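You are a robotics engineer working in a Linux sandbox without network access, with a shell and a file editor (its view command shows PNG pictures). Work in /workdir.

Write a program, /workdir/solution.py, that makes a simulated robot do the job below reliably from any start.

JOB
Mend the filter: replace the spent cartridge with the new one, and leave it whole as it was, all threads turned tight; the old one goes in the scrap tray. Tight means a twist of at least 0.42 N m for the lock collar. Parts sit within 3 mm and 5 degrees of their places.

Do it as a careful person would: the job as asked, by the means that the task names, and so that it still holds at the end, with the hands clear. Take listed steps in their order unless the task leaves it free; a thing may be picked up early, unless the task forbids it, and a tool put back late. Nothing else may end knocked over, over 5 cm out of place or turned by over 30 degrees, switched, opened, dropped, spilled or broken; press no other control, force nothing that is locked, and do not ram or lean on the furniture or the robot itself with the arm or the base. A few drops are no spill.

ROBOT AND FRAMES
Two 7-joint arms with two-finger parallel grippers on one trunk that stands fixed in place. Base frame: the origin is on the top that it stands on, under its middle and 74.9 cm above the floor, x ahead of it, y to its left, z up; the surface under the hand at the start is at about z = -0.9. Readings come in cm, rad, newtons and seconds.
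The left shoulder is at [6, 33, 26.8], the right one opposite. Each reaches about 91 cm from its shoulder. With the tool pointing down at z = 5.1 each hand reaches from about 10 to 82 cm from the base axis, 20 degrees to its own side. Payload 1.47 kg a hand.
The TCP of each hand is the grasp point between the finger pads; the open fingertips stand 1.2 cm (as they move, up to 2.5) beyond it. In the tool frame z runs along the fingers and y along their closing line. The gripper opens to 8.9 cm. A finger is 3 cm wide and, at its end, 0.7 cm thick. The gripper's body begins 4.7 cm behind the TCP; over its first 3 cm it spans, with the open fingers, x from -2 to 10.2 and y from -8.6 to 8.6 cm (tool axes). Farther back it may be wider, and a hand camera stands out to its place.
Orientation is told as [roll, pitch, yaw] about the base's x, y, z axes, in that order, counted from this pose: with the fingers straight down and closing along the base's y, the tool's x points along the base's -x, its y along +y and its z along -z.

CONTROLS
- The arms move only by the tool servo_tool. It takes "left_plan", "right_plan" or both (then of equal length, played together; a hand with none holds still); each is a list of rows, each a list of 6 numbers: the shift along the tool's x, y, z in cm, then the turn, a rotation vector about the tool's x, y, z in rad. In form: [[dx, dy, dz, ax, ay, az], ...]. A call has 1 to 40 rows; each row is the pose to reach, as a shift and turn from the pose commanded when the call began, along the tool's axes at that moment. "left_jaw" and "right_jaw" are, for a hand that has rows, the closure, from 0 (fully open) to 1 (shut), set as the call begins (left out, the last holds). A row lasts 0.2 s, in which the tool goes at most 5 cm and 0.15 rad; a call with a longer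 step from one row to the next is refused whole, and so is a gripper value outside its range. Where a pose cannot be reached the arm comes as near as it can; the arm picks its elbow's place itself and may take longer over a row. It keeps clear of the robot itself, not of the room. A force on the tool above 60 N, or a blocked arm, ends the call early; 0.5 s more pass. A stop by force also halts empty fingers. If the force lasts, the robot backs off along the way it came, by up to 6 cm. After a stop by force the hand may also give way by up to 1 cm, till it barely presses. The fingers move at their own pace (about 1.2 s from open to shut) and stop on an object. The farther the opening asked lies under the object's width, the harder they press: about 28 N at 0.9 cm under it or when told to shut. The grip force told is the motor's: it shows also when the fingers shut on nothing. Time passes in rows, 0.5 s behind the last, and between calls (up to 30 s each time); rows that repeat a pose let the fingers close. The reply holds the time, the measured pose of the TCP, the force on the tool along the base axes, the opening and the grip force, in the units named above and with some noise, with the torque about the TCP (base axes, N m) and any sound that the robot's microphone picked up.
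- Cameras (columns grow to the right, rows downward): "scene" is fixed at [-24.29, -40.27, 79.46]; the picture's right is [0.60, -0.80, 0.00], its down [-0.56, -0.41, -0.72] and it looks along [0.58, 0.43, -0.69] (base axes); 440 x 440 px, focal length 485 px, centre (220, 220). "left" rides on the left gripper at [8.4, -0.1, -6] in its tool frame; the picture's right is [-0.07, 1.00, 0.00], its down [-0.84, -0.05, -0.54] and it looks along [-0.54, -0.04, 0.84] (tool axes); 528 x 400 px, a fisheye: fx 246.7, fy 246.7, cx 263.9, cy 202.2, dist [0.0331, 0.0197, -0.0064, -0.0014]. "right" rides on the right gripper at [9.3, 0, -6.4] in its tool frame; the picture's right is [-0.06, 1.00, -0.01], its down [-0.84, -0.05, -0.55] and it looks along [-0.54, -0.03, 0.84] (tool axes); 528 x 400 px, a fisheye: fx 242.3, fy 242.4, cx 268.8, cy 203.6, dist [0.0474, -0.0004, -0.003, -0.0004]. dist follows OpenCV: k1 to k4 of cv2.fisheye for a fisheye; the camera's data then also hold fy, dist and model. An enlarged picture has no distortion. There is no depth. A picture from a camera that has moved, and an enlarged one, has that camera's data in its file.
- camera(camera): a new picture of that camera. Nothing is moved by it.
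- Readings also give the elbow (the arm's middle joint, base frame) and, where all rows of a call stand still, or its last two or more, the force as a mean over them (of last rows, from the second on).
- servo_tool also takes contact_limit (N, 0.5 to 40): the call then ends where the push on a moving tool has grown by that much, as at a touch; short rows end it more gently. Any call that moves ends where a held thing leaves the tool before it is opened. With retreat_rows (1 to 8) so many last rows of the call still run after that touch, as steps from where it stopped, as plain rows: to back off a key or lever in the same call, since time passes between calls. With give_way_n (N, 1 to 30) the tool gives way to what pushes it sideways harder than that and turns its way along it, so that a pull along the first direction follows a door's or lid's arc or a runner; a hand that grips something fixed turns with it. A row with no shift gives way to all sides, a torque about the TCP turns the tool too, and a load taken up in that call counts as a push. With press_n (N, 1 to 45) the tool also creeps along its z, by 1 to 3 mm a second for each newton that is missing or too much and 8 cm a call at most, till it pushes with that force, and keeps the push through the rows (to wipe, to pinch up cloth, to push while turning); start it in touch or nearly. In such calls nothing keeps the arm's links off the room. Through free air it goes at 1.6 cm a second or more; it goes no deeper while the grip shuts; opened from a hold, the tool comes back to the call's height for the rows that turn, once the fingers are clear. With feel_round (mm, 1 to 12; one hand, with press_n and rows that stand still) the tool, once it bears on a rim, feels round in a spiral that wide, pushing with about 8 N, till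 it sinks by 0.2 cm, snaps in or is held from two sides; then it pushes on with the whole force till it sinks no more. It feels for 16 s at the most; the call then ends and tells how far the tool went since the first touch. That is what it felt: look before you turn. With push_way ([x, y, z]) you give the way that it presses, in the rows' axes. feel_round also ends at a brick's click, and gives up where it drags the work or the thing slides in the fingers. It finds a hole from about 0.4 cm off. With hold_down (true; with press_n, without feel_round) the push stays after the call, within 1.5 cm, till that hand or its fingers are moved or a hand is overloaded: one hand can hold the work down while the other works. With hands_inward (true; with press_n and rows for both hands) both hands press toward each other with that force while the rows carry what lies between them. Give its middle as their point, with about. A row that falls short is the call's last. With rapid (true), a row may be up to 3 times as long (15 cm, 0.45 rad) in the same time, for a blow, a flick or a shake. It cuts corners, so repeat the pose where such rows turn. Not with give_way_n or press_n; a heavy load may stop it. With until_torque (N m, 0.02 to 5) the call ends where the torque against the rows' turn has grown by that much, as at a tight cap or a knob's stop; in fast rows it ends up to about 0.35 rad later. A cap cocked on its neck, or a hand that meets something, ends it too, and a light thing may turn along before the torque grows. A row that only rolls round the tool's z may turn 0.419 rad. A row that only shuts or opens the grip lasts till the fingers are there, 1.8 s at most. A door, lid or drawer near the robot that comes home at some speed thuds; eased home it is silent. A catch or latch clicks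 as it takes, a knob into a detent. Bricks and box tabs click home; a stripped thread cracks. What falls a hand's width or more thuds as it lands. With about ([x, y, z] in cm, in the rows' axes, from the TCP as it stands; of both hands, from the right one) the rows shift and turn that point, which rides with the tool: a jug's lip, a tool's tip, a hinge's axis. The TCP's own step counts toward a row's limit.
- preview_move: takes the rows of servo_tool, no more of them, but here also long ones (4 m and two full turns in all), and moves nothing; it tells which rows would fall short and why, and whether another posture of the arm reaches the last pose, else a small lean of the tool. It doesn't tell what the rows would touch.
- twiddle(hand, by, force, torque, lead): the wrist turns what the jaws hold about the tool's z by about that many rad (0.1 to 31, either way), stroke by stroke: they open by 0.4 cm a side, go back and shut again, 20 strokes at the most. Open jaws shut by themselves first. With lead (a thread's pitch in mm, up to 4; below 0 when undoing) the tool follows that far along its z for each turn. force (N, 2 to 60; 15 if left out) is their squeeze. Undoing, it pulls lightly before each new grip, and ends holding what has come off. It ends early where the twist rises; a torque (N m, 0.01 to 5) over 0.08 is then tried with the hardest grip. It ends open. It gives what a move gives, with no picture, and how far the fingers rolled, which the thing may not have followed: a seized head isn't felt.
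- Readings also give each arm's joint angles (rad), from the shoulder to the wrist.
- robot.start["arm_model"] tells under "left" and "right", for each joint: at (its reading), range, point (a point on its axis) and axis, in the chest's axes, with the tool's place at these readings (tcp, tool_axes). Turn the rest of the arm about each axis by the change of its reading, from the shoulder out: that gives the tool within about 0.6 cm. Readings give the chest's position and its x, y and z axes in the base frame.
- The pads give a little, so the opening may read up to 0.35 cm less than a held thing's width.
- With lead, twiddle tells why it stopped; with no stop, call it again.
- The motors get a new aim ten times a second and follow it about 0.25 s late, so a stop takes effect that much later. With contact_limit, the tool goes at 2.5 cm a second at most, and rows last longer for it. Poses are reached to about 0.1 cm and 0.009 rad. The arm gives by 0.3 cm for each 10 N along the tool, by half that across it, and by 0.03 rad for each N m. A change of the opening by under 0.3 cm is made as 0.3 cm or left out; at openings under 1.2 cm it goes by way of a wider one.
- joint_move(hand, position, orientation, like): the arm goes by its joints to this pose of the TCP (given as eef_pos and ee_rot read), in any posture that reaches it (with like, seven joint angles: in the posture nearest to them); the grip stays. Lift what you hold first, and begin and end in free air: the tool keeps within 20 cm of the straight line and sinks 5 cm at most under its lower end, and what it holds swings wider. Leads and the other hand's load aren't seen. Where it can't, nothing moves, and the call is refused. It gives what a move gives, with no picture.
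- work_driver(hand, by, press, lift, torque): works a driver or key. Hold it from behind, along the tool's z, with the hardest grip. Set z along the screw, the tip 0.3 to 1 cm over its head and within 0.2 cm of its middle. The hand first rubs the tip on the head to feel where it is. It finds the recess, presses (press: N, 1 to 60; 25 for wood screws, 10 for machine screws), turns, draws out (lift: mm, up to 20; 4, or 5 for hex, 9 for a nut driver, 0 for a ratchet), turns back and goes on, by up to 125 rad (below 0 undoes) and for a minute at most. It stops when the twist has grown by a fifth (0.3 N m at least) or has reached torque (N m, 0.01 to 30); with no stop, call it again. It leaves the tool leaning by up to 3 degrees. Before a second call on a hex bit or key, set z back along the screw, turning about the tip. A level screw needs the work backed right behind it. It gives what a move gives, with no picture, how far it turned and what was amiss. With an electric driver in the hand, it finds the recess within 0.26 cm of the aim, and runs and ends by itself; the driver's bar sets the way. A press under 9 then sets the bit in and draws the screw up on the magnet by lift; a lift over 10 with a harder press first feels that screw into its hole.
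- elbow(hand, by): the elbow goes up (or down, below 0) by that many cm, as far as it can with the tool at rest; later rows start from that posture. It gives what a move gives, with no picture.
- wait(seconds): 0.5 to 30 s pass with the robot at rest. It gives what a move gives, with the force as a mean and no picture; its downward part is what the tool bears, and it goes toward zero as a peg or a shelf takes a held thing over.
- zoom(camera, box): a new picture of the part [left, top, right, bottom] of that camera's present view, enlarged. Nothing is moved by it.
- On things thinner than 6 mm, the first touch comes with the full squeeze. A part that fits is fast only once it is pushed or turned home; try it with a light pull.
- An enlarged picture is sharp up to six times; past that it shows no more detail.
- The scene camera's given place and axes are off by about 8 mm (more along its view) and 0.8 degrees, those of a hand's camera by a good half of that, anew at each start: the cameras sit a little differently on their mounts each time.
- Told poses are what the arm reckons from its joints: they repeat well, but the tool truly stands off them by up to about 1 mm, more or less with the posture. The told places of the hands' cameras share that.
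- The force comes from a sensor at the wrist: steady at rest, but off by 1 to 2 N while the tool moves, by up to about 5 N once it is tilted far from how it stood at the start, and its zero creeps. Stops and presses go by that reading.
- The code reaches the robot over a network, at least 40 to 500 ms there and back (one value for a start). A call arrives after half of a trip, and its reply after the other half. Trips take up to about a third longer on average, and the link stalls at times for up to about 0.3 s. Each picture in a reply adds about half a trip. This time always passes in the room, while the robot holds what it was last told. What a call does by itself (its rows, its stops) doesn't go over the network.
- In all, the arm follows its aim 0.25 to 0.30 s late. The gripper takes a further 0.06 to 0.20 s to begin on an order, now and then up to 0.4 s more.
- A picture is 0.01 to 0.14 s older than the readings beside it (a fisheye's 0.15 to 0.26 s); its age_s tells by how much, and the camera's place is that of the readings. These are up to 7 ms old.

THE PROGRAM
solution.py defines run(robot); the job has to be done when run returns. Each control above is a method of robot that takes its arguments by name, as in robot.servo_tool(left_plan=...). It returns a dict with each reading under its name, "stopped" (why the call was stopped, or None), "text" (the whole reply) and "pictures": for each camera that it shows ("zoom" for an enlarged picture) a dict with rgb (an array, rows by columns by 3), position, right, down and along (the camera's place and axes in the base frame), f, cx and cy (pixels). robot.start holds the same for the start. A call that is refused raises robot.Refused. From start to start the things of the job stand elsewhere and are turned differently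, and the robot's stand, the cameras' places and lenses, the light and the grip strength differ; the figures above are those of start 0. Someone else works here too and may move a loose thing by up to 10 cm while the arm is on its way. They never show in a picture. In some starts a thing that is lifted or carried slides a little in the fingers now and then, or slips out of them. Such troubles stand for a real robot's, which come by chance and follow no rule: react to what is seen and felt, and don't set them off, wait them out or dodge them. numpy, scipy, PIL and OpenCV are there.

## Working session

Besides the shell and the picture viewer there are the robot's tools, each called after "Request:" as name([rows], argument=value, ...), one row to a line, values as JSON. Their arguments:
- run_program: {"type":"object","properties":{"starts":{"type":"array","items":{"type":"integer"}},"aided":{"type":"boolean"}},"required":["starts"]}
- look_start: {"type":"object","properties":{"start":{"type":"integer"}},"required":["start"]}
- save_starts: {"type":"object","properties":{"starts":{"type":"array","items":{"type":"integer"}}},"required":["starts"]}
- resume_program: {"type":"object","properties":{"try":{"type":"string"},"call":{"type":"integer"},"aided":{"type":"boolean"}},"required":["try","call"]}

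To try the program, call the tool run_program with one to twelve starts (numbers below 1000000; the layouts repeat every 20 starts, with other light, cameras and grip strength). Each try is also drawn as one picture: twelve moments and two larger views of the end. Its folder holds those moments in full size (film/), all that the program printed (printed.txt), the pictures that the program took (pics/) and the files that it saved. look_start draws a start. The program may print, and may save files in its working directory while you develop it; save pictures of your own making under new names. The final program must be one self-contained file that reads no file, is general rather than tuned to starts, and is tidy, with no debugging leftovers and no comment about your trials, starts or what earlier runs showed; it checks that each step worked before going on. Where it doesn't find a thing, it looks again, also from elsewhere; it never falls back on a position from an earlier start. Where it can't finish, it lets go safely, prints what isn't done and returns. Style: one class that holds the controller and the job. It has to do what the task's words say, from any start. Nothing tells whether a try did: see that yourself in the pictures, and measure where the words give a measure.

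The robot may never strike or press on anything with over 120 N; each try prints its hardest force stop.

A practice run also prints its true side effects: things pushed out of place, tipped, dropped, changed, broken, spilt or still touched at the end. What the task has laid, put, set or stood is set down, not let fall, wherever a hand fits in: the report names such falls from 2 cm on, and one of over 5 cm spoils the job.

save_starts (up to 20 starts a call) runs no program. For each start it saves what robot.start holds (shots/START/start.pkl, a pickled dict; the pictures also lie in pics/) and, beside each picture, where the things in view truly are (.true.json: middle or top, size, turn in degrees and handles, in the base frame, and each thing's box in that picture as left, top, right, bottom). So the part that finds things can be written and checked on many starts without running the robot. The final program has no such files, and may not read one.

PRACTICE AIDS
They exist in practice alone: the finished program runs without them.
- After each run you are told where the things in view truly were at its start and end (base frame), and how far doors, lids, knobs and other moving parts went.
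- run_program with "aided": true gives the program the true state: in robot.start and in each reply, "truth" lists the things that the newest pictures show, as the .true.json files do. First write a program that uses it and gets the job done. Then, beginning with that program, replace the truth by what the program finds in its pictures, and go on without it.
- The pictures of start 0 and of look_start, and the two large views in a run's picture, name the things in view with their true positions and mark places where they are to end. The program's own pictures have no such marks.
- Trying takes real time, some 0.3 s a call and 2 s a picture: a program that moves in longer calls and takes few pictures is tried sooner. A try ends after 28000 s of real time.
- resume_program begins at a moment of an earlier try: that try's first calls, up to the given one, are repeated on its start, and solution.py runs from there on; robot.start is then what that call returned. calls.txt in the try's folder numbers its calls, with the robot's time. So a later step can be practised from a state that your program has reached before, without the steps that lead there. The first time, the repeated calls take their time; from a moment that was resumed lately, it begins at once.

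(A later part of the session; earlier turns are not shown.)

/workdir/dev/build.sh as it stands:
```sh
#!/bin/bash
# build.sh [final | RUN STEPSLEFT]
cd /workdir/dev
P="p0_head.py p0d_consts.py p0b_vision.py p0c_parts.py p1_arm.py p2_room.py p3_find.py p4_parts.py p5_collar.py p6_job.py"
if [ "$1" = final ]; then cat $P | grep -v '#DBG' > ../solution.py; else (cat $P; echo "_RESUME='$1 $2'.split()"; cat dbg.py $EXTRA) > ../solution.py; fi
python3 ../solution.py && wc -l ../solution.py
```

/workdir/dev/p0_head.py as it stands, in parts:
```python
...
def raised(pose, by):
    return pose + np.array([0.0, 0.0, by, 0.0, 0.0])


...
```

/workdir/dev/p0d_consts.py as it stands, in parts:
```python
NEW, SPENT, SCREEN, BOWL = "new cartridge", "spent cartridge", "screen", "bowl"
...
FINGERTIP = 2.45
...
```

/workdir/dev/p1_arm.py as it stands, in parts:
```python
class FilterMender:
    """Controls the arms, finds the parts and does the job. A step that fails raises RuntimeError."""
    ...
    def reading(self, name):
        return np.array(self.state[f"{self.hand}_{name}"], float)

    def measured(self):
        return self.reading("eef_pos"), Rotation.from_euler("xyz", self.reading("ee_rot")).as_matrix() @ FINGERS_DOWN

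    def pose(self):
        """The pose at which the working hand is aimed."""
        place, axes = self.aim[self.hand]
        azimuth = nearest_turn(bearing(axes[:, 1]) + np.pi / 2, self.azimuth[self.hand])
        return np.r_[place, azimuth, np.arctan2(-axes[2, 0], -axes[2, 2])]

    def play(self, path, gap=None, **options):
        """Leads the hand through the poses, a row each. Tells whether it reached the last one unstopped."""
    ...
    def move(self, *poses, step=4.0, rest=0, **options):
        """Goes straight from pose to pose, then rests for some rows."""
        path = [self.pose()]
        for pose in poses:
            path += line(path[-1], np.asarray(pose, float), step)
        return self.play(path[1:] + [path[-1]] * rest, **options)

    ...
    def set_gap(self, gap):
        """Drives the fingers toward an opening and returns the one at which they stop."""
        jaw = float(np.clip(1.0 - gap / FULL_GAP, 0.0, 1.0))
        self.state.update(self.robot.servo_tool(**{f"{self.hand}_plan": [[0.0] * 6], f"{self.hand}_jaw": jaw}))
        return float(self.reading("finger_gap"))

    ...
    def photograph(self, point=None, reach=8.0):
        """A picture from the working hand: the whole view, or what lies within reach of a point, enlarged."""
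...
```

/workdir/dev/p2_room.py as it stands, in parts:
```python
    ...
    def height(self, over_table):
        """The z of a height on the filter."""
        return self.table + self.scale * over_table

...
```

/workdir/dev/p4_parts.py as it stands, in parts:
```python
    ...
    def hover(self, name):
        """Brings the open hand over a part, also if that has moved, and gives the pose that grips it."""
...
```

Request:
run_program(starts=[42,44,52,53,54,55,56,57,58,59,68,70], aided=true)

```text
start 42: the program ran to its end; ended at 57 s after 35 calls; force stops 0; side effects: none; picture: runs/018_start42/film.png
truly, at the start (base frame, cm): new cartridge middle [26.8, -25.0, 3.3], turned 132.0 degrees; filter bowl middle [22.9, -4.0, 8.7], turned -85.0 degrees; lock collar middle [22.9, -4.0, 3.9], turned -85.0 degrees; scrap top [12.7, 6.8, -0.4], turned -87.0 degrees; leaflet middle [53.4, -10.4, 12.3], turned -103.0 degrees
truly, at the end (base frame, cm): new cartridge middle [26.8, -25.0, 3.3], turned 132.0 degrees; filter bowl middle [22.9, -4.0, 8.7], turned -85.0 degrees; lock collar middle [22.9, -4.0, 3.9], turned -85.0 degrees; scrap top [12.7, 6.8, -0.4], turned -87.0 degrees; scrap tray middle [12.7, 6.8, 0.7], turned -87.0 degrees; leaflet middle [53.4, -10.4, 12.3], turned -103.0 degrees
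Stopped: the hand doesn't reach the collar. Not done: unscrew the lock collar; take the bowl off; take the screen off; put the spent cartridge in the scrap tray; put the new cartridge in; put the screen back; put the bowl back; screw the lock collar tight.

start 44: the program ran to its end; ended at 720 s after 462 calls; force stops 0; side effects: none; picture: runs/018_start44/film.png
truly, at the start (base frame, cm): new cartridge middle [30.1, -12.3, 4.1], turned 24.0 degrees; filter bowl middle [28.6, -1.1, 10.2], turned -98.0 degrees; lock collar middle [28.6, -1.1, 4.8], turned -98.0 degrees; scrap top [27.3, 19.9, 0.0], turned -55.0 degrees; scrap tray middle [27.3, 19.9, 1.0], turned -55.0 degrees; leaflet middle [49.2, -15.4, 13.2], turned -110.0 degrees
truly, at the end (base frame, cm): new cartridge middle [28.6, -1.1, 8.2], turned 20.0 degrees; filter bowl middle [28.7, -1.1, 10.2], turned -91.0 degrees; lock collar middle [28.6, -1.1, 4.8], turned -89.0 degrees; spent cartridge middle [27.4, 20.0, 4.5], turned -102.0 degrees; scrap top [27.3, 19.9, 0.0], turned -55.0 degrees; leaflet middle [49.2, -15.4, 13.2], turned -110.0 degrees; scrap tray middle [27.3, 19.9, 1.0], turned -55.0 degrees

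start 52: the program ran to its end; ended at 592 s after 318 calls; force stops 0; side effects: none; picture: runs/018_start52/film.png
truly, at the start (base frame, cm): new cartridge middle [42.3, -13.2, 4.3], turned 95.0 degrees; filter bowl middle [33.7, -2.7, 10.4], turned -83.0 degrees; lock collar middle [33.7, -2.7, 5.0], turned -83.0 degrees; scrap top [25.2, 15.3, 0.2], turned -68.0 degrees; scrap tray middle [25.2, 15.3, 1.3], turned -68.0 degrees; leaflet middle [65.9, 5.9, 13.0], turned -75.0 degrees
truly, at the end (base frame, cm): new cartridge middle [33.7, -2.7, 8.4], turned 114.0 degrees; filter bowl middle [33.6, -2.7, 10.4], turned -83.0 degrees; lock collar middle [33.7, -2.7, 5.0], turned 8.0 degrees; spent cartridge middle [25.4, 15.5, 4.7], turned -80.0 degrees; scrap top [25.2, 15.3, 0.2], turned -68.0 degrees; leaflet middle [65.9, 5.9, 13.0], turned -75.0 degrees; scrap tray middle [25.2, 15.3, 1.3], turned -68.0 degrees

start 53: the program ran to its end; ended at 599 s after 300 calls; force stops 0; side effects: none; picture: runs/018_start53/film.png
truly, at the start (base frame, cm): new cartridge middle [30.1, -14.1, 3.8], turned -160.0 degrees; filter bowl middle [31.4, 1.4, 9.5], turned -95.0 degrees; lock collar middle [31.4, 1.4, 4.5], turned -95.0 degrees; scrap top [31.6, 24.2, 0.0], turned -84.0 degrees; scrap tray middle [31.6, 24.2, 1.0], turned -84.0 degrees; leaflet middle [66.9, 7.2, 12.2], turned -88.0 degrees
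truly, at the end (base frame, cm): new cartridge middle [31.4, 1.5, 7.9], turned -164.0 degrees; filter bowl middle [31.4, 1.4, 9.5], turned -122.0 degrees; lock collar middle [31.4, 1.4, 4.5], turned -52.0 degrees; spent cartridge middle [31.8, 24.2, 4.2], turned -94.0 degrees; scrap top [31.6, 24.2, 0.0], turned -84.0 degrees; scrap tray middle [31.6, 24.2, 1.0], turned -84.0 degrees; leaflet middle [66.9, 7.2, 12.2], turned -88.0 degrees

start 54: the program ran to its end; ended at 598 s after 329 calls; force stops 0; side effects: none; picture: runs/018_start54/film.png
truly, at the start (base frame, cm): new cartridge middle [26.4, -28.7, 3.6], turned 150.0 degrees; filter bowl middle [32.9, -8.3, 9.4], turned -93.0 degrees; lock collar middle [32.9, -8.3, 4.3], turned -93.0 degrees; scrap top [23.6, 6.7, -0.3], turned -120.0 degrees; leaflet middle [68.6, -18.9, 13.3], turned -92.0 degrees; scrap tray middle [23.6, 6.7, 0.7], turned -120.0 degrees
truly, at the end (base frame, cm): new cartridge middle [33.0, -8.3, 7.5], turned 157.0 degrees; filter bowl middle [32.9, -8.3, 9.4], turned -91.0 degrees; lock collar middle [32.9, -8.3, 4.3], turned -113.0 degrees; spent cartridge middle [23.9, 6.7, 4.0], turned -97.0 degrees; scrap top [23.6, 6.7, -0.3], turned -120.0 degrees; scrap tray middle [23.6, 6.7, 0.7], turned -120.0 degrees; leaflet middle [68.6, -18.9, 13.3], turned -92.0 degrees

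start 55: the program ran to its end; ended at 80 s after 54 calls; force stops 0; side effects: none; picture: runs/018_start55/film.png
truly, at the start (base frame, cm): new cartridge middle [29.5, -17.9, 3.9], turned -71.0 degrees; filter bowl middle [26.9, -9.7, 9.7], turned -75.0 degrees; lock collar middle [26.9, -9.7, 4.6], turned -75.0 degrees; scrap top [19.5, 12.0, -0.1], turned -81.0 degrees; leaflet middle [56.3, -3.0, 13.4], turned -65.0 degrees; scrap tray middle [19.5, 12.0, 1.0], turned -81.0 degrees
truly, at the end (base frame, cm): new cartridge middle [40.4, -33.6, 3.9], turned -71.0 degrees; filter bowl middle [26.9, -9.7, 9.7], turned -75.0 degrees; lock collar middle [26.9, -9.7, 4.6], turned -75.0 degrees; scrap top [19.5, 12.0, -0.1], turned -81.0 degrees; leaflet middle [56.3, -3.0, 13.4], turned -65.0 degrees; scrap tray middle [19.5, 12.0, 1.0], turned -81.0 degrees
Stopped: the hand doesn't reach the collar. Not done: unscrew the lock collar; take the bowl off; take the screen off; put the spent cartridge in the scrap tray; put the new cartridge in; put the screen back; put the bowl back; screw the lock collar tight.

start 56: the program ran to its end; ended at 695 s after 329 calls; force stops 0; side effects: none; picture: runs/018_start56/film.png
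truly, at the start (base frame, cm): new cartridge middle [39.9, 3.0, 4.5], turned 24.0 degrees; filter bowl middle [32.2, 1.5, 10.8], turned -100.0 degrees; lock collar middle [32.2, 1.5, 5.3], turned -100.0 degrees; scrap top [37.0, 23.8, 0.2], turned -73.0 degrees; scrap tray middle [37.0, 23.8, 1.3], turned -73.0 degrees; leaflet middle [58.2, -15.0, 12.5], turned -107.0 degrees
truly, at the end (base frame, cm): new cartridge middle [32.2, 1.5, 8.8], turned 23.0 degrees; filter bowl middle [32.2, 1.6, 10.8], turned -110.0 degrees; lock collar middle [32.2, 1.5, 5.3], turned -82.0 degrees; spent cartridge middle [36.9, 23.8, 4.9], turned -99.0 degrees; scrap top [37.0, 23.8, 0.2], turned -73.0 degrees; leaflet middle [58.2, -15.0, 12.5], turned -107.0 degrees; scrap tray middle [37.0, 23.8, 1.3], turned -73.0 degrees

start 57: the program ran to its end; ended at 597 s after 310 calls; force stops 0; side effects: none; picture: runs/018_start57/film.png
truly, at the start (base frame, cm): new cartridge middle [17.6, -16.1, 3.5], turned -148.0 degrees; filter bowl middle [29.1, -3.7, 9.2], turned -96.0 degrees; lock collar middle [29.1, -3.7, 4.2], turned -96.0 degrees; scrap top [31.8, 12.8, -0.3], turned -93.0 degrees; leaflet middle [58.2, -9.5, 13.2], turned -110.0 degrees; scrap tray middle [31.8, 12.8, 0.7], turned -93.0 degrees
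truly, at the end (base frame, cm): new cartridge middle [29.1, -3.7, 7.3], turned -152.0 degrees; filter bowl middle [29.1, -3.7, 9.2], turned -96.0 degrees; lock collar middle [29.1, -3.7, 4.2], turned -29.0 degrees; spent cartridge middle [32.1, 12.8, 3.9], turned -96.0 degrees; scrap top [31.8, 12.8, -0.3], turned -93.0 degrees; leaflet middle [58.2, -9.5, 13.2], turned -110.0 degrees; scrap tray middle [31.8, 12.8, 0.7], turned -93.0 degrees

start 58: the program ran to its end; ended at 749 s after 348 calls; force stops 0; side effects: none; picture: runs/018_start58/film.png
truly, at the start (base frame, cm): new cartridge middle [13.5, -3.2, 3.7], turned 137.0 degrees; filter bowl middle [20.4, -0.3, 9.6], turned -94.0 degrees; lock collar middle [20.4, -0.3, 4.4], turned -94.0 degrees; scrap top [34.9, 10.3, -0.2], turned -85.0 degrees; scrap tray middle [34.9, 10.3, 0.8], turned -85.0 degrees; leaflet middle [53.8, -1.1, 11.8], turned -101.0 degrees
truly, at the end (base frame, cm): new cartridge middle [20.4, -0.3, 7.7], turned 136.0 degrees; filter bowl middle [20.4, -0.2, 9.6], turned -93.0 degrees; lock collar middle [20.4, -0.3, 4.4], turned -31.0 degrees; spent cartridge middle [35.0, 10.4, 4.1], turned -97.0 degrees; scrap top [34.9, 10.3, -0.2], turned -85.0 degrees; scrap tray middle [34.9, 10.3, 0.8], turned -85.0 degrees; leaflet middle [53.8, -1.1, 11.8], turned -101.0 degrees

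start 59: the program ran to its end; ended at 623 s after 343 calls; force stops 0; side effects: none; picture: runs/018_start59/film.png
truly, at the start (base frame, cm): new cartridge middle [30.3, -11.7, 3.6], turned 28.0 degrees; filter bowl middle [24.7, 0.8, 9.5], turned -99.0 degrees; lock collar middle [24.7, 0.8, 4.3], turned -99.0 degrees; scrap top [14.5, 13.4, -0.3], turned -105.0 degrees; leaflet middle [50.7, -13.9, 12.9], turned -98.0 degrees; scrap tray middle [14.5, 13.4, 0.8], turned -105.0 degrees
truly, at the end (base frame, cm): new cartridge middle [24.7, 0.8, 7.6], turned 32.0 degrees; filter bowl middle [24.7, 0.9, 9.5], turned -98.0 degrees; lock collar middle [24.7, 0.8, 4.3], turned -33.0 degrees; spent cartridge middle [14.6, 13.4, 4.0], turned -97.0 degrees; scrap top [14.5, 13.4, -0.3], turned -105.0 degrees; leaflet middle [50.7, -13.9, 12.9], turned -98.0 degrees; scrap tray middle [14.5, 13.4, 0.8], turned -105.0 degrees

start 68: the program ran to its end; ended at 593 s after 285 calls; force stops 0; side effects: none; picture: runs/018_start68/film.png
truly, at the start (base frame, cm): new cartridge middle [39.5, -7.2, 3.6], turned 115.0 degrees; filter bowl middle [27.3, 13.2, 9.2], turned -79.0 degrees; lock collar middle [27.3, 13.2, 4.2], turned -79.0 degrees; scrap top [23.6, 32.7, -0.2], turned -97.0 degrees; leaflet middle [60.8, 8.3, 13.0], turned -70.0 degrees; scrap tray middle [23.6, 32.7, 0.9], turned -97.0 degrees
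truly, at the end (base frame, cm): new cartridge middle [27.3, 13.2, 7.4], turned 117.0 degrees; filter bowl middle [27.3, 13.3, 9.2], turned -79.0 degrees; lock collar middle [27.3, 13.2, 4.2], turned 8.0 degrees; spent cartridge middle [23.6, 32.7, 4.0], turned -78.0 degrees; scrap top [23.6, 32.7, -0.2], turned -97.0 degrees; scrap tray middle [23.6, 32.7, 0.9], turned -97.0 degrees; leaflet middle [60.8, 8.3, 13.0], turned -70.0 degrees

start 70: the program ran to its end; ended at 617 s after 323 calls; force stops 0; side effects: none; picture: runs/018_start70/film.png
truly, at the start (base frame, cm): new cartridge middle [37.8, -8.8, 4.6], turned 22.0 degrees; filter bowl middle [31.0, -3.4, 10.9], turned -94.0 degrees; lock collar middle [31.0, -3.4, 5.3], turned -94.0 degrees; scrap top [35.1, 24.6, 0.2], turned -62.0 degrees; leaflet middle [62.1, -15.4, 13.5], turned -91.0 degrees; scrap tray middle [35.1, 24.6, 1.4], turned -62.0 degrees
truly, at the end (base frame, cm): new cartridge middle [31.0, -3.3, 8.8], turned 27.0 degrees; filter bowl middle [31.0, -3.3, 10.9], turned -95.0 degrees; lock collar middle [31.0, -3.4, 5.3], turned -102.0 degrees; spent cartridge middle [35.3, 24.5, 5.0], turned -98.0 degrees; scrap top [35.2, 24.6, 0.2], turned -62.0 degrees; leaflet middle [62.1, -15.4, 13.5], turned -91.0 degrees; scrap tray middle [35.2, 24.6, 1.4], turned -62.0 degrees
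```

```bash
cd /workdir; python3 dev/sum.py 018 | cut -c1-260 | head -70
```

```text
018_start42 elb 5 pull 0 0 [] tops [] fits [0.23] sweep [-89.   8.] 
     34 short [22.82 -5.28  4.47 -1.56  0.83] [22.82 -7.52 17.37 -1.55  0.83] None
018_start44 elb 2 pull 27 8.6 [0.3] tops [-0.01, 0.04, -0.0] fits [0.27, 0.39, 0.4, 0.33] sweep [32. 66.] sweep [32. 66.] tight 16.42 0.93 
018_start52 elb 2 pull 11 6.9 [0.5] tops [-0.0, -0.01, 0.01] fits [0.29, 0.29, 0.23, 0.18, 0.24] sweep [-107.  -10.] sweep [-107.  -10.] tight 17.1 0.92 
018_start53 elb 1 pull 12 11.1 [0.0] tops [0.31, 0.25, -0.01] fits [0.18, 0.24, 0.36, 0.2] sweep [-72.  25.] 
     143 short [31.38  1.47 10.82  0.04  0.  ] [31.31  1.37 10.02  0.03  0.  ] None 
     145 short [31.38  1.47 12.71  0.04  0.  ] [31.46  1.64 13.57  0.03 -0.  ] None sweep [-101.   -4.] tight 19.12 0.82 
018_start54 elb 2 pull 12 10.5 [-0.1] tops [0.01, -0.01, 0.01] fits [0.24, 0.24, 0.18, 0.25] sweep [-112.  -14.] 
     218 lowered REL [-0.13, 0.09, 0.31, 2.0] 
     220 seated REL [-0.04, 0.06, 0.34, 0.0] sweep [-112.  -14.] tight 19.56 0.8 
018_start55 elb 7 pull 0 0 [] tops [] fits [0.24, 0.26] sweep [-95.   2.] 
     53 short [ 26.76 -10.84   5.1   -1.66   0.83] [ 26.53 -13.04  16.14  -1.66   0.83] None
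018_start56 elb 1 pull 16 8.0 [0.6] tops [0.01, 0.01, -0.01] fits [0.34, 0.34, 0.44, 0.36] sweep [133. 208.] sweep [-102.   -4.] tight 20.28 1.0 
018_start57 elb 3 pull 13 9.3 [0.7] tops [0.04, 0.02, 0.01] fits [0.25, 0.34, 0.42, 0.28] sweep [-103.   -6.] sweep [-103.   -6.] tight 20.78 0.92 
018_start58 elb 4 pull 15 10.9 [1.0] tops [-0.01, 0.02, 0.01] fits [0.22, 0.23, 0.3, 0.42, 0.36] sweep [-88.  -3.] sweep [-88.  -3.] tight 21.48 0.81 
018_start59 elb 2 pull 14 9.0 [-0.1] tops [-0.01, -0.0, 0.01] fits [0.25, 0.24, 0.3, 0.3, 0.26] sweep [-94.   4.] sweep [-94.   4.] tight 22.88 0.87 
018_start68 elb 2 pull 11 7.5 [-0.2] tops [-0.03, -0.01, -0.02] fits [0.22, 0.24, 0.14, 0.19] sweep [-89.   8.] sweep [-89.   8.] tight 17.2 0.86 
018_start70 elb 2 pull 14 8.4 [1.2] tops [0.01, 0.01, 0.0] fits [0.31, 0.28, 0.39, 0.38] sweep [ 90. 165.] sweep [-105.   -7.] tight 18.32 0.98 
```

```bash
cd /workdir; grep -h "elbow\|short" runs/018_start42/log.txt runs/018_start55/log.txt | cut -c1-170; sed -n '/== 5/,/== 2/p' runs/018_start53/log.txt | grep -v "T lock\|carr" | cut -c1-170 | head -50; sed -n '/== 2/,/== 1/p' runs/018_start54/log.txt | grep "REL\|left\|pressed\|T lock" | cut -c1-170
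```

```text
[4 6]   elbow -10.04 [ -1.49 -44.9   53.1 ] [ 0.89 -0.66 -0.32  2.14 -0.19  1.63 -2.18] [ 0.   -0.01  0.1 ] None
[7 9]   elbow -8.62 [ -6.19 -44.41  51.48] [ 0.7  -0.77 -0.14  2.23 -0.1   1.67 -2.3 ] [ 0.02  0.01 -0.02] None
[18 25]   elbow 8.97 [ -4.81 -40.    53.59] [ 0.69 -0.62  0.29  2.44  0.17  1.3  -0.02] [ 0.02 -0.01  0.01] None
[23 33]   elbow 16.18 [ -2.7 -45.4  52.4] [ 1.02 -0.71  0.17  2.6   0.12  1.24  2.31] [ 0.05 -0.02  0.  ] None
[26 38]   elbow -12.68 [ -5.69 -43.61  52.  ] [ 0.64 -0.73 -0.29  2.79  0.35  1.06  1.45] [-0.01  0.03  0.  ] None
[29 44]   short [22.8  -4.04 12.76 -1.05  0.  ] [22.8  -3.99 15.86 -1.06  0.  ] stopped in row 12 (right hand): TOUCH
[34 55]   short [22.82 -5.28  4.47 -1.56  0.83] [22.82 -7.52 17.37 -1.55  0.83] None
[4 6]   elbow -10.22 [ -1.5 -45.   53. ] [ 0.89 -0.66 -0.32  2.15 -0.2   1.63 -2.18] [ 0.01  0.01 -0.03] None
[7 9]   elbow -8.78 [ -6.1 -44.5  51.4] [ 0.71 -0.77 -0.14  2.23 -0.1   1.68 -2.3 ] [ 0.01 -0.01  0.01] None
[18 25]   elbow 8.31 [ -6.88 -40.    52.71] [ 0.58 -0.69  0.22  2.5   0.14  1.33 -0.19] [-0.02 -0.01 -0.03] None
[21 29]   elbow 7.3 [ -0.11 -34.4   55.91] [ 0.56 -0.36  0.4   2.37  0.16  1.11  1.07] [-0.01 -0.03 -0.02] None
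[24 33]   elbow 12.36 [ -8.1  -44.89  50.09] [ 0.76 -0.84  0.2   2.67  0.15  1.31  2.05] [ 0.02  0.02 -0.01] None
[27 37]   elbow -10.5 [ -5.11 -37.39  54.11] [ 0.3  -0.58 -0.18  2.69  0.42  1.18  1.17] [-0.01  0.    0.01] None
[30 44]   short [26.87 -9.62 14.12 -1.26  0.  ] [26.9  -9.63 17.09 -1.26 -0.  ] stopped in row 12 (right hand): TOUCH
[32 46]   elbow 7.62 [ -4.1  -36.99  54.49] [ 0.52 -0.54  0.29  2.6   0.17  1.07  1.95] [-0.01  0.    0.02] None
[47 69]   short [ 40.39 -33.63   5.15  -0.47   0.  ] [ 40.44 -33.65   5.98  -0.47  -0.  ] stopped in row 16 (right hand): TOUCH
[53 78]   short [ 26.76 -10.84   5.1   -1.66   0.83] [ 26.53 -13.04  16.14  -1.66   0.83] None
[136 273] == 5 put the spent cartridge in the scrap tray call 135
[142 283]    gripped [31.44  1.42  9.84] F [ 0.  -2.1  0.6] gap 3.51 24.2 REL (array([ 0.02,  0.02, -0.01]), 0)
[143 285]       T spent cartridge [31.2, 1.4, 7.9] tilt 1 [3.6, 12.1]
[143 285]   short [31.38  1.47 10.82  0.04  0.  ] [31.31  1.37 10.02  0.03  0.  ] None
[144 285]    lifted [31.31  1.37 10.02] F [  2.8   3.1 -14.9] gap 3.51 24.1 REL (array([-0.06,  0.06, -0.03]), 1)
[145 287]       T spent cartridge [31.4, 1.6, 11.4] tilt 1 [7.1, 15.7]
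[145 287]   short [31.38  1.47 12.71  0.04  0.  ] [31.46  1.64 13.57  0.03 -0.  ] None
[147 290]       T spent cartridge [31.3, 24.2, 13.0] tilt 2 [8.7, 17.3]
[149 290]   tray {'middle': array([31.8 , 24.24]), 'turn': np.float64(0.11784672580401254), 'half': array([5.87, 6.78]), 'top': np.float64(2.78597137089923)}
[151 293]       T spent cartridge [31.8, 24.1, 8.6] tilt 2 [4.3, 12.9]
[153 298]       T spent cartridge [31.8, 24.2, 4.3] tilt 2 [0.0, 8.5]
[153 298]   short [31.83 24.24  5.48  0.1   0.  ] [31.87 24.21  6.41  0.1  -0.  ] stopped in row 20 (right hand): TOUCH
[154 298]    lowered [31.87 24.21  6.41] F [0.3 0.3 0.4] gap 3.51 24.0 REL (array([-0.03, -0.01, -0.04]), 2)
[154 298]   left 0.13
[155 300]       T spent cartridge [31.8, 24.2, 4.2] tilt 0 [0.0, 8.4]
[157 302] == 4 put the new cartridge in call 156
[159 306]   fit new cartridge 34 0.24 [ 30.11 -14.16  -0.41] [0.   0.   0.97]
[163 313]    gripped [ 30.05 -14.18   5.92] F [0.2 0.2 0.3] gap 3.51 25.3 REL (array([-0.01,  0.01,  0.03]), 0)
[164 315]       T new cartridge [30.1, -14.2, 4.9] tilt 0 [0.7, 9.1]
[165 315]    lifted [ 30.08 -14.15   6.98] F [ 0.   0.4 -0.7] gap 3.51 25.2 REL (array([-0.04,  0.04, -0.01]), 0)
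[166 317]       T new cartridge [30.1, -14.2, 6.2] tilt 0 [2.0, 10.5]
[168 320]       T new cartridge [31.3, 1.5, 10.6] tilt 0 [6.3, 14.8]
[170 324]       T new cartridge [31.3, 1.4, 8.6] tilt 0 [4.3, 12.8]
[170 324]   short [31.29  1.46  8.98  0.04  0.  ] [31.29  1.44 10.63  0.04 -0.  ] stopped in row 11 (right hand): TOUCH
[171 324]    lowered [31.29  1.44 10.63] F [0.1 0.1 0.4] gap 3.51 24.8 REL (array([-0.06,  0.04, -0.06]), 0)
[171 324]   left 0.85
[172 328]   pressed [ 0.04 -0.    0.83 -0.    0.  ]
[173 346]       T new cartridge [31.3, 1.6, 8.0] tilt 2 [3.7, 12.3]
[173 346]   short [31.33  1.46 10.61  0.03  0.  ] [31.3   1.6  10.02  0.04  0.01] None
[173 346]   pressed [0.01 0.14 0.24 0.   0.01]
[174 346]    seated [31.3   1.6  10.02] F [-8.1 -4.7  9.8] gap 3.51 24.6 REL (array([-0.04, -0.07, -0.07]), 2)
[180 356]   short [31.38  1.47 11.39  0.04  0.  ] [31.61  1.51 14.7   0.04 -0.01] stopped in row 10 (right hand): TOUCH
[181 357]   top 0.31
[181 357] == 3 put the screen back call 180
[183 361]   fit screen 42 0.36 [44.98 -4.67 -0.41] [0.   0.   0.97]
[186 366]       T sediment screen [44.9, -4.7, 1.1] tilt 0 [-0.4, 2.5]
[187 366]    gripped [44.94 -4.69  2.74] F [0.  0.3 0.1] gap 2.75 25.2 REL (array([-0.08,  0.01, -0.07]), 0)
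[188 368]       T sediment screen [44.9, -4.7, 2.1] tilt 0 [0.7, 3.6]
[189 368]    lifted [44.95 -4.67  3.81] F [-0.1  0.3  0. ] gap 2.75 25.1 REL (array([-0.09,  0.03,  0.  ]), 0)
[190 370]       T sediment screen [44.9, -4.7, 3.5] tilt 0 [2.0, 4.9]
[192 374]       T sediment screen [31.3, 1.4, 15.2] tilt 0 [13.8, 16.7]
[194 376]       T new cartridge [31.3, 1.5, 7.9] tilt 1 [3.7, 12.2]
[194 376]       T sediment screen [31.3, 1.4, 13.4] tilt 0 [12.0, 14.9]
[194 376]   short [31.33  1.46 11.79  0.04  0.  ] [31.3   1.45 15.12  0.03  0.  ] stopped in row 7 (right hand): TOUCH
[195 376]    lowered [31.3   1.45 15.12] F [ 0.1  0.3 -0.2] gap 2.75 25.1 REL (array([-0.04, -0.06, -0.09]), 0)
[195 376]   left 2.53
[196 382]       T sediment screen [31.4, 1.5, 11.1] tilt 0 [9.7, 12.6]
[196 382]   short [31.3   1.45 15.12  0.03  0.  ] [31.38  1.53 12.81  0.03 -0.  ] None
[196 382]   pressed [ 0.05  0.07  0.22 -0.   -0.  ]
[197 382]    seated [31.38  1.53 12.81] F [-0.4 -0.4  5.6] gap 2.75 24.6 REL (array([-0.03,  0.03,  0.  ]), 0)
[210 374]    gripped [ 38.97 -21.6    7.03] F [ 0.  -0.3 -0.4] gap 4.32 23.7 REL (array([ 0.07, -0.01,  0.13]), 0)
[212 376]    lifted [ 38.96 -21.59   8.1 ] F [ 0.1 -0.4 -1. ] gap 4.32 23.2 REL (array([ 0.08, -0.  ,  0.09]), 0)
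[213 378]       T lock collar [38.9, -21.7, 1.7] tilt 0 [0.7, 2.7]
[214 378]    carry [ 38.9  -21.59   9.48] F [ 0.1 -0.3 -1.1] gap 4.32 24.2 REL (array([0.05, 0.01, 0.07]), 0)
[215 382]       T lock collar [33.0, -8.3, 14.5] tilt 0 [13.5, 15.5]
[216 382]    carried [32.87 -8.2  22.3 ] F [ 0.1 -0.3 -1. ] gap 4.32 23.2 REL (array([0.2 , 0.07, 0.19]), 0)
[217 388]       T lock collar [32.9, -8.3, 5.2] tilt 0 [4.2, 6.2]
[218 388]    lowered [32.88 -8.19 13.12] F [ 0.6 -0.5 -0.9] gap 4.36 24.0 REL (array([-0.13,  0.09,  0.31]), 2)
[218 388]   left 1.03
[219 393]   pressed [ 0.21 -0.11  0.25  0.    0.02]
[220 393]    seated [33.05 -8.29 12.34] F [ 0.9 -0.1  5.5] gap 4.36 24.2 REL (array([-0.04,  0.06,  0.34]), 0)
```

```bash
cd /workdir; cat > dev/x1.py <<'E'
def _mend(self):
    self.resume([0]*11)
    def T(tag): self.photograph(np.r_[self.axis,8.0]); t=self.robot.T['new cartridge']; print(tag,self.measured()[0],self.reading('force'),self.reading('ft_torque'),t['centre'],t['tilt'],t['foot_top_z'])
    top=self.height(12.8); print(self.axis,self.height(4.0),top)
    p=self.pose(); p[:3]=[*self.axis,top+FINGERTIP+0.6]; self.move(p)
    for f in (8,16,30):
        self.play([self.pose()]*10,press_n=f); T(f'press {f} {self.measured()[0][2]-top-FINGERTIP:.2f}')
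    self.move(raised(self.pose(),2))
    g=self.hover(NEW); self.move(g,step=1)
    for off in ((0,0),(0.12,0),(-0.12,0),(0,0.12),(0,-0.12)):
        o=np.r_[off,0,0,0]
        self.set_gap(5); self.move(g); self.set_gap(2.5); T(f'grip {off}')
        for k in (0.3,0.6,1.0):
            self.move(raised(g,k)+o*0,step=0.15); T(f' up {k}')
        self.move(raised(g,2)); self.move(raised(g,2)+o)
        self.move(raised(g,-0.5)+o,step=0.15,contact_limit=3); T(' down')
        self.play([self.pose()]*15,press_n=10,give_way_n=1); T(' press')
FilterMender.mend=_mend
E
EXTRA=x1.py dev/build.sh 018_start53 3
```

```text
1040 ../solution.py
```

Request:
resume_program(try="018_start53", call=180, aided=true)

```text
start 53: the program ran to its end; ended at 476 s after 91 calls; force stops 0; side effects: sf cartridge is still touched; picture: runs/019_start53/film.png
truly, at the start (base frame, cm): new cartridge middle [30.1, -14.1, 3.8], turned -160.0 degrees; filter bowl middle [31.4, 1.4, 9.5], turned -95.0 degrees; lock collar middle [31.4, 1.4, 4.5], turned -95.0 degrees; scrap top [31.6, 24.2, 0.0], turned -84.0 degrees; scrap tray middle [31.6, 24.2, 1.0], turned -84.0 degrees; leaflet middle [66.9, 7.2, 12.2], turned -88.0 degrees
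truly, at the end (base frame, cm): new cartridge middle [30.2, 1.3, 8.2], turned -168.0 degrees; sediment screen middle [44.9, -4.5, 1.1], turned -95.0 degrees; filter bowl middle [17.9, -4.5, 4.5], turned -125.0 degrees; lock collar middle [18.0, -4.6, 0.6], turned -36.0 degrees; spent cartridge middle [31.8, 24.2, 4.2], turned -94.0 degrees; scrap top [31.6, 24.2, 0.0], turned -84.0 degrees; scrap tray middle [31.6, 24.2, 1.0], turned -84.0 degrees; leaflet middle [66.9, 7.2, 12.2], turned -88.0 degrees
wn [31.39  1.52 10.74] [-0.2 -0.3 -0.3] [-0.07  0.02  0.  ] [31.3, 1.5, 8.6] 2 [4.3, 12.9]
 press [31.42  1.43 10.61] [-0.5 -0.1  9.5] [-0.1   0.07  0.01] [31.3, 1.4, 8.4] 1 [4.1, 12.7]
grip (0.12, 0) [31.15  1.39  9.26] [-0.2  2.7  0.4] [0.03 0.03 0.  ] [31.3, 1.4, 8.4] 1 [4.1, 12.7]
 up 0.3 [31.45  1.41 10.09] [-0.2  0.1 -0.9] [-0.04 -0.01  0.  ] [31.7, 1.4, 9.3] 1 [5.0, 13.6]
 up 0.6 [31.36  1.5  10.45] [ 0.   0.2 -0.8] [-0.02  0.01  0.  ] [31.5, 1.5, 9.6] 1 [5.3, 13.9]
 up 1.0 [31.36  1.47 10.86] [ 0.1  0.3 -0.8] [-0.04  0.02 -0.02] [31.5, 1.4, 10.0] 1 [5.7, 14.3]
 down [31.54  1.47  9.69] [0.  0.1 0.2] [-0.03  0.02 -0.02] [31.7, 1.5, 8.8] 2 [4.5, 13.1]
 press [31.6   1.55  9.65] [-0.7 -0.4 10.1] [-0.08 -0.1   0.01] [31.8, 1.5, 8.8] 2 [4.5, 13.1]
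grip (-0.12, 0) [31.25  1.33  9.26] [ 0.6 -0.1  0.1] [0.07 0.04 0.03] [30.2, 1.2, 8.0] 19 [3.4, 12.7]
 up 0.3 [31.25  1.35  9.29] [ 2.9  3.8 -9.3] [ 0.17 -0.15  0.01] [30.3, 1.3, 8.0] 19 [3.4, 12.7]
 up 0.6 [31.39  1.46 10.87] [ 0.1  0.4 -0.9] [-0.05  0.02 -0.01] [30.4, 1.4, 9.6] 18 [5.0, 14.3]
 up 1.0 [31.38  1.46 11.15] [ 0.1  0.2 -0.9] [-0.01  0.04 -0.01] [30.4, 1.4, 9.9] 18 [5.2, 14.5]
 down [31.25  1.41  9.51] [ 0.  -0.3 -0.4] [-0.05  0.03  0.  ] [30.3, 1.4, 8.3] 19 [3.6, 12.9]
 press [31.29  1.36  9.49] [0.8 1.  8.7] [-0.09  0.09  0.02] [30.3, 1.3, 8.2] 19 [3.6, 12.9]
grip (0, 0.12) [31.19  1.29  9.21] [0.  2.9 0.6] [0.08 0.03 0.01] [30.3, 1.2, 8.2] 20 [3.6, 12.9]
 up 0.3 [31.38  1.5  10.07] [ 0.   0.2 -0.8] [-0.03  0.01 -0.01] [30.5, 1.4, 9.1] 20 [4.4, 13.8]
 up 0.6 [31.36  1.46 10.47] [ 0.   0.3 -1. ] [-0.03  0.    0.  ] [30.4, 1.4, 9.5] 20 [4.8, 14.2]
 up 1.0 [31.35  1.44 10.83] [-0.1  0.3 -0.7] [-0.04  0.01  0.  ] [30.4, 1.4, 9.9] 20 [5.2, 14.5]
 down [31.44  1.57  9.47] [-0.3 -0.5  0.3] [-0.09  0.04  0.01] [30.5, 1.5, 8.5] 20 [3.9, 13.2]
 press [31.18  1.34  9.15] [-0.1 -0.3  9.8] [-0.05  0.06  0.02] [30.3, 1.3, 8.2] 21 [3.5, 12.9]
grip (0, -0.12) [31.19  1.34  9.3 ] [-1.   2.4  0.8] [ 0.11  0.02 -0.01] [30.3, 1.3, 8.2] 21 [3.5, 12.9]
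 up 0.3 [31.44  1.49 10.1 ] [ 0.   0.1 -0.7] [0.   0.02 0.  ] [30.5, 1.5, 9.0] 21 [4.3, 13.7]
 up 0.6 [31.42  1.48 10.36] [ 0.1  0.1 -0.8] [-0.01  0.04 -0.01] [30.5, 1.4, 9.3] 21 [4.6, 13.9]
 up 1.0 [31.41  1.47 10.84] [ 0.2  0.1 -0.9] [0.   0.03 0.  ] [30.5, 1.4, 9.7] 21 [5.1, 14.4]
 down [31.35  1.39  9.35] [-0.5 -0.2  0.7] [-0.01  0.02 -0.01] [30.4, 1.3, 8.3] 21 [3.6, 12.9]
 press [31.12  1.36  9.23] [0.2 0.9 8. ] [-0.07  0.08  0.01] [30.2, 1.3, 8.2] 22 [3.5, 12.8]
```

```bash
cd /workdir && ls dev && cat dev/build.sh && wc -l dev/p*.py && cat runs/019_start53/printed.txt | cut -c1-260 | head -60
```

```text
base.py
build.sh
c1.py
cal.pkl
dbg.py
e1.py
e2.py
e3.py
e4.py
e5.py
e6.py
e7.py
e8.py
ed.py
kin.py
p0_head.py
p0b_vision.py
p0c_parts.py
p0d_consts.py
p1_arm.py
p2_room.py
p3_find.py
p4_parts.py
p5_collar.py
p6_job.py
sum.py
t1.py
t2.py
t3.py
t4.py
t5.py
t6.py
u2.py
util.py
x1.py
#!/bin/bash
# build.sh [final | RUN STEPSLEFT]
cd /workdir/dev
P="p0_head.py p0d_consts.py p0b_vision.py p0c_parts.py p1_arm.py p2_room.py p3_find.py p4_parts.py p5_collar.py p6_job.py"
if [ "$1" = final ]; then cat $P | grep -v '#DBG' > ../solution.py; else (cat $P; echo "_RESUME='$1 $2'.split()"; cat dbg.py $EXTRA) > ../solution.py; fi
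python3 ../solution.py && wc -l ../solution.py
   82 dev/p0_head.py
  166 dev/p0b_vision.py
   91 dev/p0c_parts.py
   27 dev/p0d_consts.py
  110 dev/p1_arm.py
   87 dev/p2_room.py
  119 dev/p3_find.py
  118 dev/p4_parts.py
  105 dev/p5_collar.py
   57 dev/p6_job.py
  962 total
[31.38  1.47] 3.446987054662001 11.9412215589401
press 8 0.30 [31.47  1.55 14.69] [-1.3 -1.2  7.4] [-0.11  0.07  0.01] [31.4, 1.6, 8.0] 3 [3.6, 12.3]
press 16 0.26 [31.61  1.74 14.65] [-1.7 -1.6 16.7] [-0.16  0.14  0.  ] [31.5, 1.7, 7.9] 4 [3.5, 12.3]
press 30 0.17 [31.7   1.89 14.56] [-2.8 -3.5 30. ] [-0.23  0.23  0.04] [31.5, 1.8, 7.8] 6 [3.4, 12.3]
grip (0, 0) [31.47  1.57  9.89] [1.7 2.5 0. ] [ 0.03  0.01 -0.01] [31.4, 1.5, 7.8] 2 [3.5, 12.1]
 up 0.3 [31.45  1.54  9.9 ] [ 2.8  3.7 -4.2] [ 0.11 -0.11  0.01] [31.4, 1.5, 7.8] 2 [3.5, 12.1]
 up 0.6 [31.34  1.41  9.98] [  3.9   3.3 -10.1] [ 0.17 -0.22  0.02] [31.3, 1.4, 7.8] 1 [3.5, 12.1]
 up 1.0 [31.3   1.35 10.41] [  1.9   2.9 -11.5] [ 0.19 -0.13 -0.01] [31.2, 1.4, 8.2] 2 [3.9, 12.5]
 down [31.39  1.52 10.74] [-0.2 -0.3 -0.3] [-0.07  0.02  0.  ] [31.3, 1.5, 8.6] 2 [4.3, 12.9]
 press [31.42  1.43 10.61] [-0.5 -0.1  9.5] [-0.1   0.07  0.01] [31.3, 1.4, 8.4] 1 [4.1, 12.7]
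grip (0.12, 0) [31.15  1.39  9.26] [-0.2  2.7  0.4] [0.03 0.03 0.  ] [31.3, 1.4, 8.4] 1 [4.1, 12.7]
 up 0.3 [31.45  1.41 10.09] [-0.2  0.1 -0.9] [-0.04 -0.01  0.  ] [31.7, 1.4, 9.3] 1 [5.0, 13.6]
 up 0.6 [31.36  1.5  10.45] [ 0.   0.2 -0.8] [-0.02  0.01  0.  ] [31.5, 1.5, 9.6] 1 [5.3, 13.9]
 up 1.0 [31.36  1.47 10.86] [ 0.1  0.3 -0.8] [-0.04  0.02 -0.02] [31.5, 1.4, 10.0] 1 [5.7, 14.3]
 down [31.54  1.47  9.69] [0.  0.1 0.2] [-0.03  0.02 -0.02] [31.7, 1.5, 8.8] 2 [4.5, 13.1]
 press [31.6   1.55  9.65] [-0.7 -0.4 10.1] [-0.08 -0.1   0.01] [31.8, 1.5, 8.8] 2 [4.5, 13.1]
grip (-0.12, 0) [31.25  1.33  9.26] [ 0.6 -0.1  0.1] [0.07 0.04 0.03] [30.2, 1.2, 8.0] 19 [3.4, 12.7]
 up 0.3 [31.25  1.35  9.29] [ 2.9  3.8 -9.3] [ 0.17 -0.15  0.01] [30.3, 1.3, 8.0] 19 [3.4, 12.7]
 up 0.6 [31.39  1.46 10.87] [ 0.1  0.4 -0.9] [-0.05  0.02 -0.01] [30.4, 1.4, 9.6] 18 [5.0, 14.3]
 up 1.0 [31.38  1.46 11.15] [ 0.1  0.2 -0.9] [-0.01  0.04 -0.01] [30.4, 1.4, 9.9] 18 [5.2, 14.5]
 down [31.25  1.41  9.51] [ 0.  -0.3 -0.4] [-0.05  0.03  0.  ] [30.3, 1.4, 8.3] 19 [3.6, 12.9]
 press [31.29  1.36  9.49] [0.8 1.  8.7] [-0.09  0.09  0.02] [30.3, 1.3, 8.2] 19 [3.6, 12.9]
grip (0, 0.12) [31.19  1.29  9.21] [0.  2.9 0.6] [0.08 0.03 0.01] [30.3, 1.2, 8.2] 20 [3.6, 12.9]
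 up 0.3 [31.38  1.5  10.07] [ 0.   0.2 -0.8] [-0.03  0.01 -0.01] [30.5, 1.4, 9.1] 20 [4.4, 13.8]
 up 0.6 [31.36  1.46 10.47] [ 0.   0.3 -1. ] [-0.03  0.    0.  ] [30.4, 1.4, 9.5] 20 [4.8, 14.2]
 up 1.0 [31.35  1.44 10.83] [-0.1  0.3 -0.7] [-0.04  0.01  0.  ] [30.4, 1.4, 9.9] 20 [5.2, 14.5]
 down [31.44  1.57  9.47] [-0.3 -0.5  0.3] [-0.09  0.04  0.01] [30.5, 1.5, 8.5] 20 [3.9, 13.2]
 press [31.18  1.34  9.15] [-0.1 -0.3  9.8] [-0.05  0.06  0.02] [30.3, 1.3, 8.2] 21 [3.5, 12.9]
grip (0, -0.12) [31.19  1.34  9.3 ] [-1.   2.4  0.8] [ 0.11  0.02 -0.01] [30.3, 1.3, 8.2] 21 [3.5, 12.9]
 up 0.3 [31.44  1.49 10.1 ] [ 0.   0.1 -0.7] [0.   0.02 0.  ] [30.5, 1.5, 9.0] 21 [4.3, 13.7]
 up 0.6 [31.42  1.48 10.36] [ 0.1  0.1 -0.8] [-0.01  0.04 -0.01] [30.5, 1.4, 9.3] 21 [4.6, 13.9]
 up 1.0 [31.41  1.47 10.84] [ 0.2  0.1 -0.9] [0.   0.03 0.  ] [30.5, 1.4, 9.7] 21 [5.1, 14.4]
 down [31.35  1.39  9.35] [-0.5 -0.2  0.7] [-0.01  0.02 -0.01] [30.4, 1.3, 8.3] 21 [3.6, 12.9]
 press [31.12  1.36  9.23] [0.2 0.9 8. ] [-0.07  0.08  0.01] [30.2, 1.3, 8.2] 22 [3.5, 12.8]
```

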